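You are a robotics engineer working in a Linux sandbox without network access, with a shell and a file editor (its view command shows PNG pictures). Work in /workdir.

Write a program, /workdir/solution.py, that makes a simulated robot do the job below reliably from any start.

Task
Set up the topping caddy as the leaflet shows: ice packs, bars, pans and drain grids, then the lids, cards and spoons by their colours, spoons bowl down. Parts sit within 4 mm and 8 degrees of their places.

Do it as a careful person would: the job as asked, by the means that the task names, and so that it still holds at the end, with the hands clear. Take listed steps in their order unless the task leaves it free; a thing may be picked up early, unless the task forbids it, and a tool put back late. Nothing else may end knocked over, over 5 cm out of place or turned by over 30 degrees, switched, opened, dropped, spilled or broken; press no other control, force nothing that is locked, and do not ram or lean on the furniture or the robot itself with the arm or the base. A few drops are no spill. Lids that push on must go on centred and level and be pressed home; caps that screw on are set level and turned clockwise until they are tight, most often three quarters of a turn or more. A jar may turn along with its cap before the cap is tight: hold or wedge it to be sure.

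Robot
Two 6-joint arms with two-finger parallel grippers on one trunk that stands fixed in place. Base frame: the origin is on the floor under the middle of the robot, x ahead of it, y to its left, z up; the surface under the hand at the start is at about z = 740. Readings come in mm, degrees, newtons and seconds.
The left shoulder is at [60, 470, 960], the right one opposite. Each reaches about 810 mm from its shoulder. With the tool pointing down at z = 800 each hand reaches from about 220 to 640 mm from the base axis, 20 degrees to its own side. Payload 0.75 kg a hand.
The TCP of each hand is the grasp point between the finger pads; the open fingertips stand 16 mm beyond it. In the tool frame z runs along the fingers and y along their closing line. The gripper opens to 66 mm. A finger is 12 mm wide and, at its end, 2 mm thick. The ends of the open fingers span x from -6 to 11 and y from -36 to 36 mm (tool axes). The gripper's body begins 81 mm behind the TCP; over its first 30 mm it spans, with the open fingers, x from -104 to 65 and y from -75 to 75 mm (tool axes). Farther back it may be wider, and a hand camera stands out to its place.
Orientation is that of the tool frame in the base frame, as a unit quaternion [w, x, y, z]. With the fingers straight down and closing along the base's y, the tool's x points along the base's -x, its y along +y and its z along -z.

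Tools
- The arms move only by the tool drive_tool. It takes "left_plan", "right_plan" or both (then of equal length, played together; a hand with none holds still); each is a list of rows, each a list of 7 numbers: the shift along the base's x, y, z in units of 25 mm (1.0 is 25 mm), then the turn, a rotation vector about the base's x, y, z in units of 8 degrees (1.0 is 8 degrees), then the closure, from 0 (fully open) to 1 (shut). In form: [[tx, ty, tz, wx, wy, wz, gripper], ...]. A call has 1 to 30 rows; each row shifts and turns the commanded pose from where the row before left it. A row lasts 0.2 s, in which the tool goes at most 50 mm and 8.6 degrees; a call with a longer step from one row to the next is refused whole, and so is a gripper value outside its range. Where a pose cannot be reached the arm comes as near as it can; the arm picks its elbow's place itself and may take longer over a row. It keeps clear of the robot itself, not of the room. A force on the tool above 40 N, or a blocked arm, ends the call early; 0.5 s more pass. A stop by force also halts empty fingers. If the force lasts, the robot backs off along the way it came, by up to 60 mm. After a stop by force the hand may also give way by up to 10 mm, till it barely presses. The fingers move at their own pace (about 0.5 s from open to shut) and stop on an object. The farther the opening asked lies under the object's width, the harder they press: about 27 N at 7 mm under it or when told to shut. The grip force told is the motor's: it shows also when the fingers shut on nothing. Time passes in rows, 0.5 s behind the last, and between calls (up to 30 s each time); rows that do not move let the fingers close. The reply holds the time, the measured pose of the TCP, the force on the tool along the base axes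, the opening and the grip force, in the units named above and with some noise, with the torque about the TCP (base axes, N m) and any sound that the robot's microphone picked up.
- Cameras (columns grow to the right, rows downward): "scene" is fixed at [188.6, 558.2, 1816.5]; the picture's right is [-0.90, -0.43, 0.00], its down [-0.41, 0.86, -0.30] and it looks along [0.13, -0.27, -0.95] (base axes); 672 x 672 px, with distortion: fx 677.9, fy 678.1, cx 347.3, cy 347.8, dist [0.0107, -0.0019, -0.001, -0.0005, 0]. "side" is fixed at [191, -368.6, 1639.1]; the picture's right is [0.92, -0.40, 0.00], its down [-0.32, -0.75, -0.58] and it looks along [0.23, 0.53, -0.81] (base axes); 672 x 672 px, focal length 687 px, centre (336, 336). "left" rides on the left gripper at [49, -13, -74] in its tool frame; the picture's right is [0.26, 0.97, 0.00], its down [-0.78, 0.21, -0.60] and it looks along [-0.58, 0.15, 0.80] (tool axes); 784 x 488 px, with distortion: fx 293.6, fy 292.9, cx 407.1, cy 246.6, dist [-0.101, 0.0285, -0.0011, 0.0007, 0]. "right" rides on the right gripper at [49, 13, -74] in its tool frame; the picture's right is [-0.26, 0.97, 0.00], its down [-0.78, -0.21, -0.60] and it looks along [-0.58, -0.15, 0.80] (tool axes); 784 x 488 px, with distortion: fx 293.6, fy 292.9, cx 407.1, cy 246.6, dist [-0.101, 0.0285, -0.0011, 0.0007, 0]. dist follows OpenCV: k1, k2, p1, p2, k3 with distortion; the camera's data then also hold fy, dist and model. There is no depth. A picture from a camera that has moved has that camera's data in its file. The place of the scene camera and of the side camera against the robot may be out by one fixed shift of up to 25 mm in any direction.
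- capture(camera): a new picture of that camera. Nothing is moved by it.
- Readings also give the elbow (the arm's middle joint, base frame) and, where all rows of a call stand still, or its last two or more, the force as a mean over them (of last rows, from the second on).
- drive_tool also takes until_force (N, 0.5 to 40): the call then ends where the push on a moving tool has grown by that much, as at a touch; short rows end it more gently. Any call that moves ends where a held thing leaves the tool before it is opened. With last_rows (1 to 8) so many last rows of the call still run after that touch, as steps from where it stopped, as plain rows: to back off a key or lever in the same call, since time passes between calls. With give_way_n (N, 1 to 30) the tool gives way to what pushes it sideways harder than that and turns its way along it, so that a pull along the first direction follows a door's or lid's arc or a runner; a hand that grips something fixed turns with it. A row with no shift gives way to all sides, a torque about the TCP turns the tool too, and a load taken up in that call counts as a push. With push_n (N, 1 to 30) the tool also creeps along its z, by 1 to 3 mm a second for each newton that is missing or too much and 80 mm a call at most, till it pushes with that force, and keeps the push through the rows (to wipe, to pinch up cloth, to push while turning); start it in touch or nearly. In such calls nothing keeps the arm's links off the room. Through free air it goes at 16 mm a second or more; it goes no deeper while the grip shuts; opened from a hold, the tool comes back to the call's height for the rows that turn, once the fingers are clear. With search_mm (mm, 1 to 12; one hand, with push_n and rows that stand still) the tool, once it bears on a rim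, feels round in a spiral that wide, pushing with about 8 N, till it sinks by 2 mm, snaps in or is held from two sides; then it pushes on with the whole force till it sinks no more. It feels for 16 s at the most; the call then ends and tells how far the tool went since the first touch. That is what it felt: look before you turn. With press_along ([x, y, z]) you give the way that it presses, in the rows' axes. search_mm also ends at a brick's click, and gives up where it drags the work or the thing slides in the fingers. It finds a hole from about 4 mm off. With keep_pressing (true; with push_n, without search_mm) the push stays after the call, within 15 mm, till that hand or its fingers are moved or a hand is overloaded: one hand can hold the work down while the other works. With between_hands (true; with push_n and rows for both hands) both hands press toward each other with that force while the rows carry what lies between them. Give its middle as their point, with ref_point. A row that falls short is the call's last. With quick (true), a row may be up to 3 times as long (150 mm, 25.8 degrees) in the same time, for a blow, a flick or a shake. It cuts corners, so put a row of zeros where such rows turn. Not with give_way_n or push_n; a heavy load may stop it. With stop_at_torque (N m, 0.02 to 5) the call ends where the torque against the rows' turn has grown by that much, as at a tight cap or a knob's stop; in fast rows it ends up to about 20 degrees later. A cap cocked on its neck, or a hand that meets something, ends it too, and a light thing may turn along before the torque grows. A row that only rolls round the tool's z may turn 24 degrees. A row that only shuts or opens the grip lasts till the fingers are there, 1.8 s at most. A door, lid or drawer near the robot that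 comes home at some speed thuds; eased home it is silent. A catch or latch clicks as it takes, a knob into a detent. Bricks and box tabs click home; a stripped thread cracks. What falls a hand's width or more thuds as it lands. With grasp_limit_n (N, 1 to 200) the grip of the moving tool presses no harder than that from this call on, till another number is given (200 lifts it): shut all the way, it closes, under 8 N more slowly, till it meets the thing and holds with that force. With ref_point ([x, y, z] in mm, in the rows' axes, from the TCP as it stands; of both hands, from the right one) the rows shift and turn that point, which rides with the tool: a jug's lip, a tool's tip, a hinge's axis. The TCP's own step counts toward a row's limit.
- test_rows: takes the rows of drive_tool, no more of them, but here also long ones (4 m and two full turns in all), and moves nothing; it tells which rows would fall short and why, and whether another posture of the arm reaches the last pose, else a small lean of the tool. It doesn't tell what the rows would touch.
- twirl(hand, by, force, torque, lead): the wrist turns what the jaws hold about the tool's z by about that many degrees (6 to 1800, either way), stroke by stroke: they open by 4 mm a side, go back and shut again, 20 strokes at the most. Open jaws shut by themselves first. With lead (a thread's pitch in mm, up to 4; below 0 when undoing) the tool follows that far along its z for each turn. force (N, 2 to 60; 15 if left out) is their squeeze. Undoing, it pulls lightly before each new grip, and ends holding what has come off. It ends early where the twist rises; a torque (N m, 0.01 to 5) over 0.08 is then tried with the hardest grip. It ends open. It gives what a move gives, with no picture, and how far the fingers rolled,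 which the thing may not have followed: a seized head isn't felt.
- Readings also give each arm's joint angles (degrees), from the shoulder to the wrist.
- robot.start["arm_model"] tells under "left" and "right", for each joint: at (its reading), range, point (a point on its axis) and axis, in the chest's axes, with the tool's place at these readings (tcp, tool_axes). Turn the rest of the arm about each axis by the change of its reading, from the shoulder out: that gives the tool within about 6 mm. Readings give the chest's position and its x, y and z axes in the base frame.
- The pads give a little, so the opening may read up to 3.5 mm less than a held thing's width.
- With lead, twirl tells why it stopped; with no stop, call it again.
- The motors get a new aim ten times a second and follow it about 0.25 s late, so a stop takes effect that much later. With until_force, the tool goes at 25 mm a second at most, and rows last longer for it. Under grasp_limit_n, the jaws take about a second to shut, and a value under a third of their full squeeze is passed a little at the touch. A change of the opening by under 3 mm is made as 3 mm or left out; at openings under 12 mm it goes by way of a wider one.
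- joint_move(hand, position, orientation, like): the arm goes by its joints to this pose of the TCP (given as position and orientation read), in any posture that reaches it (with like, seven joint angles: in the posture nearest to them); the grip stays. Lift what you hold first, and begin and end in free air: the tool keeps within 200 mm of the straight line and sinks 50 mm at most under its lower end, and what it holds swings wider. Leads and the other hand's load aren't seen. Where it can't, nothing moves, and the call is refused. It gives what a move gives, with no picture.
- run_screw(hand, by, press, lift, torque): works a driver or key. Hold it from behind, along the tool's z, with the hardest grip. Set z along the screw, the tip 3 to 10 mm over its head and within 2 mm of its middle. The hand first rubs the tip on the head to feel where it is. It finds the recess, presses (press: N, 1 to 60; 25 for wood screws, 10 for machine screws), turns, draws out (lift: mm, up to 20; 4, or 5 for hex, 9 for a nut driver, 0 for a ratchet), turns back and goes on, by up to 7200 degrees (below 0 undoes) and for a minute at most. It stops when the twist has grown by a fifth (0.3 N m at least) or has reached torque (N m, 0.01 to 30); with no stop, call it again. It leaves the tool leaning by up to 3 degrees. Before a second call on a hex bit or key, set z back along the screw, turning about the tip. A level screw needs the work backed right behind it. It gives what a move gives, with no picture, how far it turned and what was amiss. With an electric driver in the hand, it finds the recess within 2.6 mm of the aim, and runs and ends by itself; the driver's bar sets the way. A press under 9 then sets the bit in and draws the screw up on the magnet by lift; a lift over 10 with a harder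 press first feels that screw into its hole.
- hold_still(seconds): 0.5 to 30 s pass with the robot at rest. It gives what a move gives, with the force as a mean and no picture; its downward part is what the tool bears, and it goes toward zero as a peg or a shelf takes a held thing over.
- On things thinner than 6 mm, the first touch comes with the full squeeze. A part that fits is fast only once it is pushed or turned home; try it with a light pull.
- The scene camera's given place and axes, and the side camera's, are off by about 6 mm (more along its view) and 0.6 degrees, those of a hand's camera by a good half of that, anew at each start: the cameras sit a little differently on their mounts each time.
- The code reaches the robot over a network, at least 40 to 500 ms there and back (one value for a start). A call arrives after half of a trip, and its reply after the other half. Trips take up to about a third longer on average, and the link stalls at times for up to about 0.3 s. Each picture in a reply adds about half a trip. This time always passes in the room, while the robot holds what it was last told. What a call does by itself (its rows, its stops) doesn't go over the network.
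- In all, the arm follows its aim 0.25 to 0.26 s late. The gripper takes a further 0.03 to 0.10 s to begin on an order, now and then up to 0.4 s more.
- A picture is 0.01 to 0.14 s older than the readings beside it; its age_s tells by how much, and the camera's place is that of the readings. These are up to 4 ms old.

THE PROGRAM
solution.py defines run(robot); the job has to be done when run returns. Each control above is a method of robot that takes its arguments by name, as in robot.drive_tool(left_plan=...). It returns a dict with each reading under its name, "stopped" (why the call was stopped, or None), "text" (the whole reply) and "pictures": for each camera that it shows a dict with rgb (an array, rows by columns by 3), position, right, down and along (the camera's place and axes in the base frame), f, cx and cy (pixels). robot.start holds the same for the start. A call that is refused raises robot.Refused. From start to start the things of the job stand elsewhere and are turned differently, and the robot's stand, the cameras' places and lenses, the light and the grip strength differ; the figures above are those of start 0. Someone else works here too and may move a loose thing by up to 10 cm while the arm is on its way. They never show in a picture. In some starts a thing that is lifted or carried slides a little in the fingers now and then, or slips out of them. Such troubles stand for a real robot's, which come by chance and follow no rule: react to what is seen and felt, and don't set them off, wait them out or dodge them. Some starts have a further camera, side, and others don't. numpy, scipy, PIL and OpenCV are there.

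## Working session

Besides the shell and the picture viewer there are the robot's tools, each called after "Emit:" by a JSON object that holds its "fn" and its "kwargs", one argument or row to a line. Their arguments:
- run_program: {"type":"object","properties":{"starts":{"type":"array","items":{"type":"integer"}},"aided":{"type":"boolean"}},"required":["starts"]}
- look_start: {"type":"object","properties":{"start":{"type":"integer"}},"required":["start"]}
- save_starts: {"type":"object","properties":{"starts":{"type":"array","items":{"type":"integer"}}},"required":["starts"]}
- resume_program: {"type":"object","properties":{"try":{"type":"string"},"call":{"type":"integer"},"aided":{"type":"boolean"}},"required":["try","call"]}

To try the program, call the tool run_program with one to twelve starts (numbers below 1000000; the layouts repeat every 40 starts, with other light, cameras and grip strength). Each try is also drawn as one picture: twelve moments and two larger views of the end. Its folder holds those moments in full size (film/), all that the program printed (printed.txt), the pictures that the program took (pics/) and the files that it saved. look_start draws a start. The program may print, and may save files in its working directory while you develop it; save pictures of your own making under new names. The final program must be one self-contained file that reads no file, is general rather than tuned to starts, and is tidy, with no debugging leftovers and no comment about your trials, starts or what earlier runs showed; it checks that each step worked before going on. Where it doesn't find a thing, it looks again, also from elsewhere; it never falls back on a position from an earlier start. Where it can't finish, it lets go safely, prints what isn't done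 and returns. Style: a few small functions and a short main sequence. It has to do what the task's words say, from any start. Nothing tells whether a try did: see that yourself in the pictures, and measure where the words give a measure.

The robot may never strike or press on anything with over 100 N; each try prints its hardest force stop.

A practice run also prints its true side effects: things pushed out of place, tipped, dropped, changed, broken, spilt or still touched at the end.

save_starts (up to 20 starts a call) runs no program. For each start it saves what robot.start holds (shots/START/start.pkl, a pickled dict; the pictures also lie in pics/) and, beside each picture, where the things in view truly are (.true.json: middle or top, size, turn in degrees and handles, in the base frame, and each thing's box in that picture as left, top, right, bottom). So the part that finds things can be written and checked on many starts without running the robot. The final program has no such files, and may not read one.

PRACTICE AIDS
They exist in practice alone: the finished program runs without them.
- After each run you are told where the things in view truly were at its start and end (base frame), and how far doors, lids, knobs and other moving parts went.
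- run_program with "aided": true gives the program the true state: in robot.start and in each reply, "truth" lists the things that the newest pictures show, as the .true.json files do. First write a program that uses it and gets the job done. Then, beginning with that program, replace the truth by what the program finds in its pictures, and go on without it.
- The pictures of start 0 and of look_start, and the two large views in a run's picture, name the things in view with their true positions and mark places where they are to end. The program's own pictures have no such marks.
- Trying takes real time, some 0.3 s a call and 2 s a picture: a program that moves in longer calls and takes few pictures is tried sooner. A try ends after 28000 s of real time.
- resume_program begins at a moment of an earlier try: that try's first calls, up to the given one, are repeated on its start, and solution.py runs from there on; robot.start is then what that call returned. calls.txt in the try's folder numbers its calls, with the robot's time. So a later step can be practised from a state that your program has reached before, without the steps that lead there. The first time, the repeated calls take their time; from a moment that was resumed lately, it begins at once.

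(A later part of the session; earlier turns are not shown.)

```bash
cd /workdir; wc -l src/*; cat src/a_geometry.py src/b_shapes.py
```

```text
   76 src/a_geometry.py
  212 src/b_shapes.py
  297 src/c_vision.py
  294 src/d_arm.py
  161 src/e_table.py
  265 src/f_plan.py
  253 src/g_find.py
  236 src/h_hands.py
   82 src/i_job.py
 1876 total
"""Sets up the topping caddy: ice packs, bars, pans, drain grids, lids, cards and spoons.

Lengths are in mm and angles in degrees. A pose is a 4 x 4 matrix, in the base frame unless
its name says otherwise. Everything is found by fitting its shape to hand-camera pictures.
"""
import functools
import itertools
from dataclasses import dataclass, field, replace

import cv2
import numpy as np
from scipy.spatial.distance import cdist

TABLE = 740.0
TRAY_FLOOR = TABLE + 4
UP = np.array([0.0, 0.0, 1.0])


# ---------------------------------------------------------------- poses

def rotation(vector):
    return cv2.Rodrigues(np.radians(np.asarray(vector, float)))[0]


def pose(at=(0, 0, 0), turn=(0, 0, 0)):
    """The pose at a point, turned by a rotation vector or a rotation matrix."""
    matrix = np.eye(4)
    matrix[:3, :3] = turn if np.ndim(turn) == 2 else rotation(turn)
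    matrix[:3, 3] = at
    return matrix


def turned(x=0.0, y=0.0, z=0.0):
    return pose(turn=(x, y, z))


def raised(place, height):
    return pose((0, 0, height)) @ place


def invert(place):
    return pose(-place[:3, :3].T @ place[:3, 3], place[:3, :3].T)


def carry(place, points):
    return np.asarray(points, float) @ place[:3, :3].T + place[:3, 3]


def from_twist(vector):
    return pose(vector[:3], vector[3:])


def to_twist(place):
    return np.r_[place[:3, 3], np.degrees(cv2.Rodrigues(place[:3, :3].copy())[0].ravel())]


def offset(origin, place):
    """Shift and turn of a pose, in the axes of another."""
    return to_twist(invert(origin) @ place)


def yaw_of(place):
    return np.degrees(np.arctan2(place[1, 0], place[0, 0]))


def tilt_of(place):
    return np.degrees(np.arccos(np.clip(place[2, 2], -1, 1)))


def squared_up(axes):
    u, _, v = np.linalg.svd(np.array(axes, float).T)
    return u @ v


def unit(vectors):
    return vectors / (np.linalg.norm(vectors, axis=-1, keepdims=True) + 1e-12)


# ---------------------------------------------------------------- shapes

def box(x, y, z):
    """A box from three spans; a single number spans that far to both sides of zero."""
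    return np.array([(-s, s) if np.isscalar(s) else sorted(s) for s in (x, y, z)], float).T


def corners(block):
    return np.array(list(itertools.product(*block.T)))


def line(start, end, step=3.0):
    """Samples of a straight edge: rows of point and direction."""
    start, end = np.array(start, float), np.array(end, float)
    count = max(1, round(np.linalg.norm(end - start) / step))
    points = start + (np.arange(count)[:, None] + 0.5) / count * (end - start)
    return np.hstack([points, np.tile(unit(end - start), (count, 1))])


def rounded(x, y, z, radius, facets=5):
    """The corner points of a level rectangle with round corners."""
    points = []
    for quarter, (sx, sy) in enumerate([(1, 1), (-1, 1), (-1, -1), (1, -1)]):
        for angle in np.radians(90 * quarter + np.linspace(0, 90, facets)):
            points.append((sx * (x - radius) + radius * np.cos(angle),
                           sy * (y - radius) + radius * np.sin(angle), z))
    return np.array(points)


def ring(x, y, z, radius=0.0, step=3.0):
    points = rounded(x, y, z, radius, 4 if radius else 1)
    return np.vstack([line(a, b, step) for a, b in zip(points, np.roll(points, -1, 0))])


def walls(outer, inner, z, at=(0, 0)):
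    """The four boxes between two rectangles, each given by its half sizes."""
    sides = [box((s * inner[0], s * outer[0]), outer[1], z) for s in (-1, 1)]
    sides += [box(outer[0], (s * inner[1], s * outer[1]), z) for s in (-1, 1)]
    return [side + (*at, 0) for side in sides]


def creases(blocks, step):
    """Samples of the edges that the union of some boxes really has."""
    blocks, samples = np.array(blocks), []
    for block in blocks:
        for a, b in itertools.combinations(corners(block), 2):
            if np.count_nonzero(a - b) != 1 or np.linalg.norm(a - b) < 5:
                continue
            edge = line(a, b, step)
            u, v = 0.2 * np.eye(3)[a == b]
            around = edge[:, None, None, :3] + np.array([u + v, u - v, v - u, -u - v])[:, None]
            filled = ((around > blocks[:, 0]) & (around < blocks[:, 1])).all(3).any(2).sum(1)
            samples.append(edge[filled % 2 == 1])
    return np.vstack(samples)


@dataclass(eq=False)
class Shape:
    """A kind of thing as it lies flat: z up, y along it, the origin under its middle."""
    name: str
    blocks: list                # boxes that fill it roughly
    edges: np.ndarray = None    # grey things are known by their edges,
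    hulls: list = None          # coloured things by the outline of their convex pieces
    marks: np.ndarray = None    # the level edges, or the points in and around it, to search for
    turns: tuple = (0, 180)     # the turns about z that leave it the same

    def __post_init__(self):
        self.blocks = np.array(self.blocks)
        self.bounds = np.array([self.blocks[:, 0].min(0), self.blocks[:, 1].max(0)])


def in_and_around(inside, around):
    return np.vstack([np.c_[inside, np.full(len(inside), 1 / len(inside))],
                      np.c_[around, np.full(len(around), -1 / len(around))]])


LANES = {"yellow": -76.0, "green": 0.0, "red": 76.0}    # along the caddy, as on the leaflet


def caddy_shape():
    blocks = [box(122, (-108, 94), (0, 12)), *walls((122, 67.7), (108.2, 53.6), (0, 58))]
    for side in (-1, 1):
        blocks += [box((side * 108.2, side * 122), 67.7, (58, 70)),
                   box(122, (side * 63.6, side * 67.7), (58, 70))]
        blocks += [box(x, (side * 53.6, side * 67.7), (58, 70))
                   for x in ((-122, -44.8), (-31.2, 31.2), (44.8, 122))]
        blocks += [box(1.9, 43.5, (12, 15)) + (side * x, 0, 0) for x in (20.8, 79.6)]
    for x in LANES.values():
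        blocks += walls((17.5, 10.5), (13.5, 6.5), (10, 70), (x, 74.1))
        blocks += walls((29, 7.5), (26.2, 2.5), (10, 26), (x, -96.1))
    edges = creases(blocks, 7)
    return Shape("caddy", blocks, edges, marks=edges[edges[:, 2] > 69.9], turns=(0,))


def tray_shape():
    blocks = [box(140, 165, (0, 4)), *walls((140, 165), (134, 159), (0, 12))]
    return Shape("tray", blocks, ring(140, 165, 10, 15, 8), marks=ring(140, 165, 10, 15, 16))


def rails_shape():
    """The strips in a tray that the spoons and bars lie on."""
    blocks = [box((20, 130), (y - 2.5, y + 2.5), (4, 10)) for y in (37.5, 107.5)]
    blocks += [box((62, 128), (y - 2.5, y + 2.5), (4, 10)) for y in (-45.5, -125.5)]
    return Shape("rails", blocks, creases(blocks, 4))


def smooth_box(block, radius, corner):
    """The corner points of a box with rounded edges."""
    (x, y, z), middle = (block[1] - block[0]) / 2, block.mean(0)
    levels = [(radius * (1 - np.cos(a)), z - radius * (1 - np.sin(a))) for a in np.radians([0, 30, 60, 90])]
    return middle + np.vstack([rounded(x - inset, y - inset, side * height, corner - inset)
                               for inset, height in levels for side in (-1, 1)])


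def ice_shape():
    blocks = [box(25, 47.5, (0, 20))]
    marks = in_and_around(ring(21, 43, 14, 0, 12)[:, :3], ring(33, 55, 14, 0, 14)[:, :3])
    return Shape("ice pack", blocks, hulls=[smooth_box(blocks[0], 4, 5.5)], marks=marks)


def bar_shape():
    blocks = [box(6, 62.5, (0, 12))]
    ends = creases(blocks, 0.8)
    edges = [ends[abs(ends[:, 4]) < 0.5], *(line((x, -60, z), (x, 60, z), 4) for x in (-6, 6) for z in (0, 12))]
    marks = [line((x, -60, 12), (x, 60, 12), 6) for x in (-6, 6)] + [line((-5, y, 12), (5, y, 12), 1) for y in (-62.5, 62.5)]
    return Shape("bar", blocks, np.vstack(edges), marks=np.vstack(marks))


def pan_shape():
    blocks = [box(29.5, 51, (0, 3)), *walls((29.5, 51), (27, 48.5), (0, 39)),
              *walls((35, 57.5), (27, 48.5), (36, 39)), *walls((35, 57.5), (32.3, 54.8), (36, 50))]
    edges = [ring(35, 57.5, 50, 9), ring(32.3, 54.8, 50, 6.5), ring(27, 48.5, 39, 7),
             ring(35, 57.5, 36, 9)]
    return Shape("pan", blocks, np.vstack(edges), marks=np.vstack(edges[:3])[::3])


def grid_shape():
    blocks = [box(24.5, 46, (0, 9)), box(12, 2.5, (9, 29))]
    slots = np.vstack([line((-20, y + side, 9), (20, y + side, 9), 5)
                       for y in 8.6 * np.arange(-4.5, 5) for side in (-1.25, 1.25)])
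    plate, tab = ring(24.5, 46, 9), creases(blocks[1:], 3)
    return Shape("drain grid", blocks, np.vstack([plate, slots, tab[tab[:, 2] > 10]]),
                 marks=np.vstack([plate[::2], slots[::3]]))


def lid_shape():
    blocks = [box(31, 53.5, (0, 8)), box(35, 57.5, (8, 11)), box(6, 20, (11, 29))]
    hulls = [np.vstack([rounded(35, 57.5, z, 7.5) for z in (8, 11)]),
             np.vstack([rounded(31, 53.5, z, 6) for z in (0, 8)]), corners(blocks[2])]
    marks = in_and_around(ring(30, 52, 10, 0, 14)[:, :3], ring(41, 63, 10, 0, 16)[:, :3])
    return Shape("lid", blocks, hulls=hulls, marks=marks)


def card_shape():
    blocks = [box(25, 1.5, (0, 40))]
    inside = [(x, 0, z) for x in np.linspace(-22, 22, 7) for z in (19, 37)]
    around = [(x, 0, z) for x in (-31, 31) for z in (19, 37)] + [(x, 0, 52) for x in (-16, 0, 16)]
    around += [(x, 0, -14) for x in (-16, 0, 16)]
    return Shape("card", blocks, hulls=[corners(blocks[0])], marks=in_and_around(inside, around))


def spoon_shape():
    """The bowl lies at -y with its hollow up."""
    blocks = [box(6, (-30, 62.5), (2.5, 7.5)), box(12, (-62.5, -28), (0.5, 8.5))]
    bowl = [(11.9 * size * np.cos(a), 17.4 * size * np.sin(a) - 45.1, z)
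            for a in np.radians(np.arange(0, 360, 15)) for size, z in ((1, 8.3), (0.95, 4.5), (0.55, 0.5))]
    inside = [(0, y, 6) for y in range(-20, 60, 9)] + [(x, -46, 8) for x in (-8, -8, 8, 8)]
    around = [(x, y, 6) for x in (-12, 12) for y in range(-15, 60, 14)] + [(0, 69, 6), (0, -69, 6)]
    return Shape("spoon", blocks, hulls=[smooth_box(blocks[0], 1.5, 1.6), np.array(bowl)],
                 marks=in_and_around(inside, around), turns=(0,))


CADDY, TRAY, RAILS = caddy_shape(), tray_shape(), rails_shape()
ICE, BAR, PAN, GRID = ice_shape(), bar_shape(), pan_shape(), grid_shape()
LID, CARD, SPOON = lid_shape(), card_shape(), spoon_shape()
HOLDER = Shape("card holder", [box(20, (side * 2, side * 7.5), (0, 14)) for side in (-1, 1)])


@dataclass(eq=False)
class Thing:
    shape: Shape
    colour: str = None
    place: np.ndarray = None    # None while it is held or lost
    near: np.ndarray = None     # the point where it was last known to be
    setbacks: int = 0           # how often a step with it has gone wrong

    def __str__(self):
        return f"{self.colour or ''} {self.shape.name}".strip()


# One finger in tool axes, with y counted from its pad.
TIP = 16.0
FINGER_EDGES = [((7.5, 0, 16), (-2.3, 0, 16)), ((-2.3, 0, 16), (-25.8, 6.4, -52)),
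                ((7.25, 2.2, 16), (19.2, 26.6, -42)), ((7.5, 0, 16), (18.7, 6.2, -42)),
                ((1.85, 1.6, -4), (-18.2, 7.2, -56)), ((1.85, 1.6, -4), (9.8, 6.25, -45))]
FINGER_PIECES = [
    np.array([(7.5, 0, 16), (-2.3, 0, 16), (7.3, 2.2, 16), (-2.3, 2.2, 16), (18.7, 6.2, -42),
              (19.2, 26.6, -42), (-25.8, 6.4, -52), (-25.8, 30, -52)]),
    np.array([(14 + 13.2 * np.cos(a), y, 13.2 * np.sin(a) - 53)
              for a in np.radians(np.arange(0, 360, 30)) for y in (7, 29)]),
    np.array([(x, y, z) for x, z in ((-28, -52), (18, -52), (22, -81), (-28, -81)) for y in (6.5, 30)])]


def both_fingers(points, gap):
    return [(np.asarray(points) + (0, gap / 2, 0)) * (1, side, 1) for side in (-1, 1)]


def fingers_shape(gap):
    edges = [line(*ends, 2) for edge in FINGER_EDGES for ends in both_fingers(edge, gap)]
    return Shape("fingers", [box(1, 1, (-100, -99))], np.vstack(edges))
```

```bash
cd /workdir; cat src/c_vision.py
```

```text
# ---------------------------------------------------------------- pictures

CHANNELS = {"red": [0], "green": [1], "blue": [2], "yellow": [0, 1]}
RANDOM = np.random.default_rng(0)
BLOOM = 0.3    # by how many mm a thing may look larger or smaller than it is


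def camera_pose(data):
    return pose(data["position"], squared_up([data["right"], data["down"], data["along"]]))


def tint(rgb, colour):
    """How strongly each pixel has a colour, whatever its brightness."""
    high = rgb[..., CHANNELS[colour]].min(-1)
    low = np.delete(rgb, CHANNELS[colour], -1).max(-1)
    if colour == "red":    # a dull yellow is not a red
        low = low + np.maximum(rgb[..., 1] - rgb[..., 2], 0) / 2
    return (high - low) / (high + low + 20) - (0.1 if colour == "yellow" else 0)


def slopes(image):
    return [cv2.Sobel(image, -1, *order, scale=1 / 8) for order in ((1, 0), (0, 1))]


def edge_tensor(rgb):
    """Products xx, xy and yy of the brightness slopes, relative to the local brightness."""
    light = cv2.GaussianBlur(rgb, (0, 0), 4) + 30
    x, y = (slope / light for slope in slopes(cv2.GaussianBlur(rgb, (0, 0), 0.8)))
    return np.dstack([(x * x).mean(2), (x * y).mean(2), (y * y).mean(2)])


def sample(image, pixels, how=cv2.INTER_LINEAR):
    return cv2.remap(image, pixels.astype(np.float32), None, how, borderMode=cv2.BORDER_REPLICATE)


class View:
    """A picture, the pose of its camera and the pixels that the fingers leave clear."""

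    def __init__(self, data, place, fingers=(), joints=None):
        self.data, self.place, self.joints = data, place, joints
        self.rgb = data["rgb"][..., :3].astype(np.float32)
        self.clear = np.zeros(self.rgb.shape[:2], np.uint8)
        self.clear[3:-3, 3:-3] = 1
        self.layers = {}
        if len(fingers):
            self.clear &= ~self.covered(fingers)

    def seen_from(self, place):
        """The same picture, with its camera's pose given in another frame."""
        view = object.__new__(View)
        view.__dict__.update(self.__dict__, place=place)
        return view

    def covered(self, pieces):
        """The pixels behind convex pieces that are given in the camera's axes."""
        mask = np.zeros_like(self.clear)
        for piece in pieces:
            pairs = np.array(list(itertools.combinations(piece, 2)))
            share = np.linspace(0, 1, 12)[:, None, None]
            points = (pairs[:, 0] * share + pairs[:, 1] * (1 - share)).reshape(-1, 3)
            points = points[points[:, 2] > 3]
            hull = cv2.convexHull((points[:, :2] / points[:, 2:]).astype(np.float32))[:, 0]
            rim = np.vstack([np.linspace(a, b, 20) for a, b in zip(hull, np.roll(hull, -1, 0))])
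            cv2.fillPoly(mask, [self.project(np.c_[rim, np.ones(len(rim))]).astype(np.int32)], 1)
        return cv2.dilate(mask, np.ones((9, 9), np.uint8))

    def project(self, points):
        """Pixels of points that are given in the camera's axes."""
        depth = np.maximum(points[..., 2], 1e-3)
        x, y = points[..., 0] / depth, points[..., 1] / depth
        k1, k2, p1, p2, k3 = self.data.get("dist", np.zeros(5))
        r = np.minimum(x * x + y * y, 3.5)
        scale = 1 + r * (k1 + r * (k2 + r * k3))
        u = x * scale + 2 * p1 * x * y + p2 * (r + 2 * x * x)
        v = y * scale + 2 * p2 * x * y + p1 * (r + 2 * y * y)
        u, v = self.data["f"] * u, self.data.get("fy", self.data["f"]) * v
        return np.clip(np.stack([u + self.data["cx"], v + self.data["cy"]], -1), -9000, 9000)

    def pixels(self, points):
        return self.project(carry(invert(self.place), points))

    def shows(self, pixels):
        height, width = self.clear.shape
        spot = np.clip(np.rint(pixels), 0, (width - 1, height - 1)).astype(int)
        return self.clear[spot[..., 1], spot[..., 0]] > 0

    def layer(self, colour):
        """The slopes of a colour, or without one the edge tensor, and their noise level."""
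        if colour not in self.layers:
            if colour:
                layer = np.dstack(slopes(cv2.GaussianBlur(tint(self.rgb, colour), (0, 0), 0.9)))
                self.layers[colour] = layer, 0.015
            else:
                layer = edge_tensor(self.rgb)
                noise = np.sqrt(np.median((layer[..., 0] + layer[..., 2])[self.clear > 0]))
                self.layers[colour] = layer, 1.6 * noise + 0.002
        return self.layers[colour]

    def edges_near(self, pixels, normals, reach, colour):
        """Where edges cross the normals through some pixels: their distances and weights."""
        layer, noise = self.layer(colour)
        steps = np.arange(-reach - 1, reach + 1.1, 1.0 if reach > 8 else 0.5)
        x, y = normals[:, :1], normals[:, 1:]
        track = pixels[:, None] + steps[:, None] * normals[:, None]
        aside = 1.5 * np.hstack([-y, x])[:, None]
        values = sum(sample(layer, track + k * aside, cv2.INTER_CUBIC) for k in (-1, 0, 1)) / 3
        if colour:
            across = -(values[..., 0] * x + values[..., 1] * y)
            whole = np.hypot(values[..., 0], values[..., 1])
        else:
            across = values[..., 0] * x * x + 2 * values[..., 1] * x * y + values[..., 2] * y * y
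            across, whole = np.sqrt(abs(across)), np.sqrt(abs(values[..., 0] + values[..., 2]))
        before, here, after = across[:, :-2], across[:, 1:-1], across[:, 2:]
        peak = (here > before) & (here >= after) & (here > noise) & (here > 0.9 * whole[:, 1:-1])
        weight = peak * self.shows(track[:, 1:-1]) * here / (abs(here) + 2 * noise)
        nudge = 0.5 * (before - after) / np.minimum(before - 2 * here + after, -1e-9)
        where = steps[1:-1] + np.clip(nudge, -0.5, 0.5) * (steps[1] - steps[0])
        best = np.argsort(-weight, 1)[:, :2 + int(reach // 5)]
        return np.take_along_axis(where, best, 1), np.take_along_axis(weight, best, 1)


# ---------------------------------------------------------------- fitting a shape to pictures

def hidden(points, eye, blocks, margin):
    """Whether boxes, grown by a margin, stand between points and the eye."""
    rays = (eye - points)[:, None] + 1e-9
    a = (blocks[:, 0] - margin - points[:, None]) / rays
    b = (blocks[:, 1] + margin - points[:, None]) / rays
    enter, leave = np.minimum(a, b).max(2), np.maximum(a, b).min(2)
    return ((enter < leave) & (leave > 1e-3) & (enter < 1)).any(1)


def outline(hulls, in_camera):
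    """Samples of the outline of convex pieces, running clockwise in the picture."""
    def flat(points):
        points = carry(in_camera, points)
        return points[:, :2] / np.maximum(points[:, 2:], 1)

    rims = [hull[cv2.convexHull(flat(hull).astype(np.float32), returnPoints=False)[:, 0]]
            for hull in hulls]
    samples = []
    for rim in rims:
        ends = np.roll(rim, -1, 0)
        run = np.r_[0, np.cumsum(np.linalg.norm(flat(ends) - flat(rim), axis=1))]
        spots = np.linspace(0, run[-1], int(np.clip(run[-1] * 80, 40, 160)), endpoint=False)
        side = np.searchsorted(run, spots, "right") - 1
        share = (spots - run[side]) / (run[side + 1] - run[side])
        edge = np.hstack([rim[side] + share[:, None] * (ends - rim)[side], unit(ends - rim)[side]])
        for other in (flat(other) for other in rims if other is not rim):
            along, to = np.roll(other, -1, 0) - other, flat(edge[:, :3])[:, None] - other
            edge = edge[(along[:, 0] * to[..., 1] < along[:, 1] * to[..., 0]).any(1)]
        samples.append(edge)
    return np.vstack(samples)


def visible_edges(shape, place, view, others):
    """The points of a shape's edges that a view should show, with their pixels and normals."""
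    eye = view.place[:3, 3]
    if shape.hulls:
        edges = outline(shape.hulls, invert(view.place) @ place)
    else:
        edges = shape.edges
        edges = edges[~hidden(edges[:, :3], carry(invert(place), eye), shape.blocks, -0.4)]
    points = carry(place, edges[:, :3])
    pixels = view.pixels(points)
    along = view.pixels(carry(place, edges[:, :3] + 0.1 * edges[:, 3:])) - pixels
    keep = view.shows(pixels) & (carry(invert(view.place), points)[:, 2] > 20)
    keep &= np.linalg.norm(along, axis=1) > (0 if shape.hulls else 0.03)
    for other in others:
        back = invert(other.place)
        local, local_eye = carry(back, points), carry(back, eye)
        near = np.flatnonzero(keep & hidden(local, local_eye, other.shape.bounds[None], 1))
        keep[near] = ~hidden(local[near], local_eye, other.shape.blocks, 0.5)
    along = unit(along[keep])
    return points[keep], pixels[keep], np.c_[along[:, 1], -along[:, 0]]


def edge_gains(view, points, pixels, normals, frame, body):
    """How far edge points move along their normals as a body shifts, turns in a frame, or swells."""
    pull = np.stack([((view.pixels(points + 0.05 * axis) - pixels) * normals).sum(1) / 0.05 for axis in np.eye(3)], 1)
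    bounds, local = body.shape.bounds, carry(invert(body.place), points)
    swell = (pull @ body.place[:3, :3]) * (2 * local - bounds.sum(0)) / (bounds[1] - bounds[0])
    pull = pull @ frame[:3, :3]
    return np.c_[pull, np.radians(np.cross(carry(invert(frame), points), pull)), swell.sum(1)]


@dataclass
class Fit:
    place: np.ndarray
    support: float = 0.0            # the share of the expected edges that the pictures show
    count: int = 0                  # how many edge points were expected
    certainty: np.ndarray = None    # the pose's information matrix, from the pictures alone

    @property
    def evidence(self):
        return self.count * (self.support - 0.45)


def snap(twists, gains, where, weight, spread, blurs):
    """Draws each of many pose guesses onto the edges near it; gives the best and its certainty."""
    pairs = (gains[:, :, None] * gains[:, None]).reshape(len(gains), -1)
    for blur in blurs:
        miss = where - (twists @ gains.T)[..., None]
        near = weight / (1 + (miss / blur) ** 2) ** 2
        total = near.sum(2) + 1e-9
        trust = total / (total + 0.3) / (2 * max(blur, 1) ** 2)
        goal = (near * where).sum(2) / total
        certainty = (trust @ pairs).reshape(-1, len(spread), len(spread))
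        twists = np.linalg.solve(certainty + np.diag(spread ** -2), ((trust * goal) @ gains)[..., None])[..., 0]
    best = np.argmax(near.max(2).sum(1) - 0.01 * len(gains) * ((twists / spread) ** 2).sum(1))
    return twists[best], certainty[best]


def fit(thing, views, guess, spread, others=(), frame=None):
    """Fits a thing to views. Its guessed pose may be off by spread, along and about a frame."""
    frame = guess if frame is None else frame
    spread, twist = np.r_[spread, BLOOM], np.zeros(7)
    result = Fit(guess)
    for share, tries in ((1.0, 120), (0.35, 40), (0.05, 1), (0.0, 1)):
        seen = [(view, *visible_edges(thing.shape, result.place, view, others)) for view in views]
        seen = [entry for entry in seen if len(entry[1])]
        if sum(len(entry[1]) for entry in seen) < 12:
            return Fit(guess)
        gains = np.vstack([edge_gains(*entry, frame, Thing(thing.shape, place=result.place)) for entry in seen])
        blur = share * np.percentile(np.linalg.norm(gains * spread, axis=1), 80)
        reach = np.clip(np.ceil(2.5 * blur), 4, 45)
        where, weight = map(np.vstack, zip(*(view.edges_near(pixels, normals, reach, thing.colour)
                                             for view, _, pixels, normals in seen)))
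        where += (gains[:, :6] @ twist[:6])[:, None]
        some = slice(None, None, 1 + len(gains) // 300 if tries > 1 else 1)
        twists = twist + share * spread * RANDOM.normal(size=(tries, 7)) * (np.arange(tries) > 0)[:, None]
        blurs = np.geomspace(np.clip(blur / 2, 1.2, 6), 1, 7)
        twist, certainty = snap(twists, gains[some], where[some], weight[some], spread, blurs)
        found = ((abs(where - (gains @ twist)[:, None]) < 1.3) & (weight > 0)).any(1)
        place = from_twist(to_twist(frame @ from_twist(twist[:6]) @ invert(frame) @ guess))
        result = Fit(place, found.mean(), len(found), certainty[:6, :6])
    return result


# ---------------------------------------------------------------- searching the table

CELL = 2


def level_grid(area, height, step):
    (x0, x1), (y0, y1) = area
    x, y = np.meshgrid(np.arange(x0, x1, step), np.arange(y0, y1, step))
    return np.dstack([x, y, np.full(x.shape, height)])


def top_view(views, area, height, colour):
    """What the views show on a level plane: a colour's share, or edges as doubled directions."""
    total = count = 0
    for view in views:
        points = level_grid(area, height, CELL if colour else CELL / 2)
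        pixels = view.pixels(points)
        rays = view.place[:3, 3] - points
        weight = view.shows(pixels) * (rays[..., 2] / np.linalg.norm(rays, axis=2)) ** 4
        if colour:
            value = np.clip(tint(sample(view.rgb, pixels), colour) / 0.1 - 0.8, 0, 1)[..., None]
        else:
            xx, xy, yy = cv2.split(edge_tensor(sample(view.rgb, pixels)))
            strength = np.sqrt(xx + yy) + 1e-6
            crest = np.maximum(strength - cv2.GaussianBlur(strength, (0, 0), 2.5), 0)
            value = np.dstack([xx - yy, 2 * xy]) * (crest / (crest + view.layer(None)[1]) / strength ** 2)[..., None]
        total, count = total + value * weight[..., None], count + weight
    result = (total / (count[..., None] + 0.02)).astype(np.float32)
    return result if colour else result[::2, ::2]


def search(thing, views, area, ground, most):
    """The likeliest poses of a thing that lies flat in an area of the table."""
    marks, margin = thing.shape.marks, int(np.linalg.norm(thing.shape.marks[:, :2], axis=1).max() / CELL) + 2
    wide = np.array(area) + np.array([-margin, margin]) * CELL
    levels = {z: top_view(views, wide, ground + z, thing.colour) for z in np.unique(marks[:, 2])}
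    rows, columns = np.array(next(iter(levels.values())).shape[:2]) - 2 * margin
    best, best_yaw = np.full((rows, columns), -1, np.float32), np.zeros((rows, columns))
    for yaw in np.arange(0, 360 / len(thing.shape.turns), min(6, 110 / margin)):
        spots = margin + np.rint(carry(turned(z=yaw), marks[:, :3])[:, :2] / CELL).astype(int)
        score, layers = np.zeros((rows, columns), np.float32), {}
        for (column, row), mark in zip(spots, marks):
            key = mark[2], round(mark[3], 3) if thing.colour else round(np.degrees(np.arctan2(mark[4], mark[3])) % 180)
            if key not in layers:
                if thing.colour:
                    layers[key] = levels[key[0]][..., 0] * key[1]
                else:
                    double = np.radians(2 * (key[1] + yaw))
                    layer = levels[key[0]] @ -np.float32([np.cos(double), np.sin(double)])
                    layers[key] = cv2.dilate(layer, np.ones((2, 2), np.uint8)) / len(marks)
            score += layers[key][row:row + rows, column:column + columns]
        best_yaw[score > best], best = yaw, np.maximum(best, score)
    peaks = np.argwhere((best == cv2.dilate(best, np.ones((9, 9), np.uint8))) & (best > 0.1))
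    peaks = sorted(map(tuple, peaks), key=lambda peak: -best[peak])[:most]
    return [(best[row, column], pose((area[0][0] + CELL * column, area[1][0] + CELL * row, ground),
                                     (0, 0, best_yaw[row, column]))) for row, column in peaks]
```

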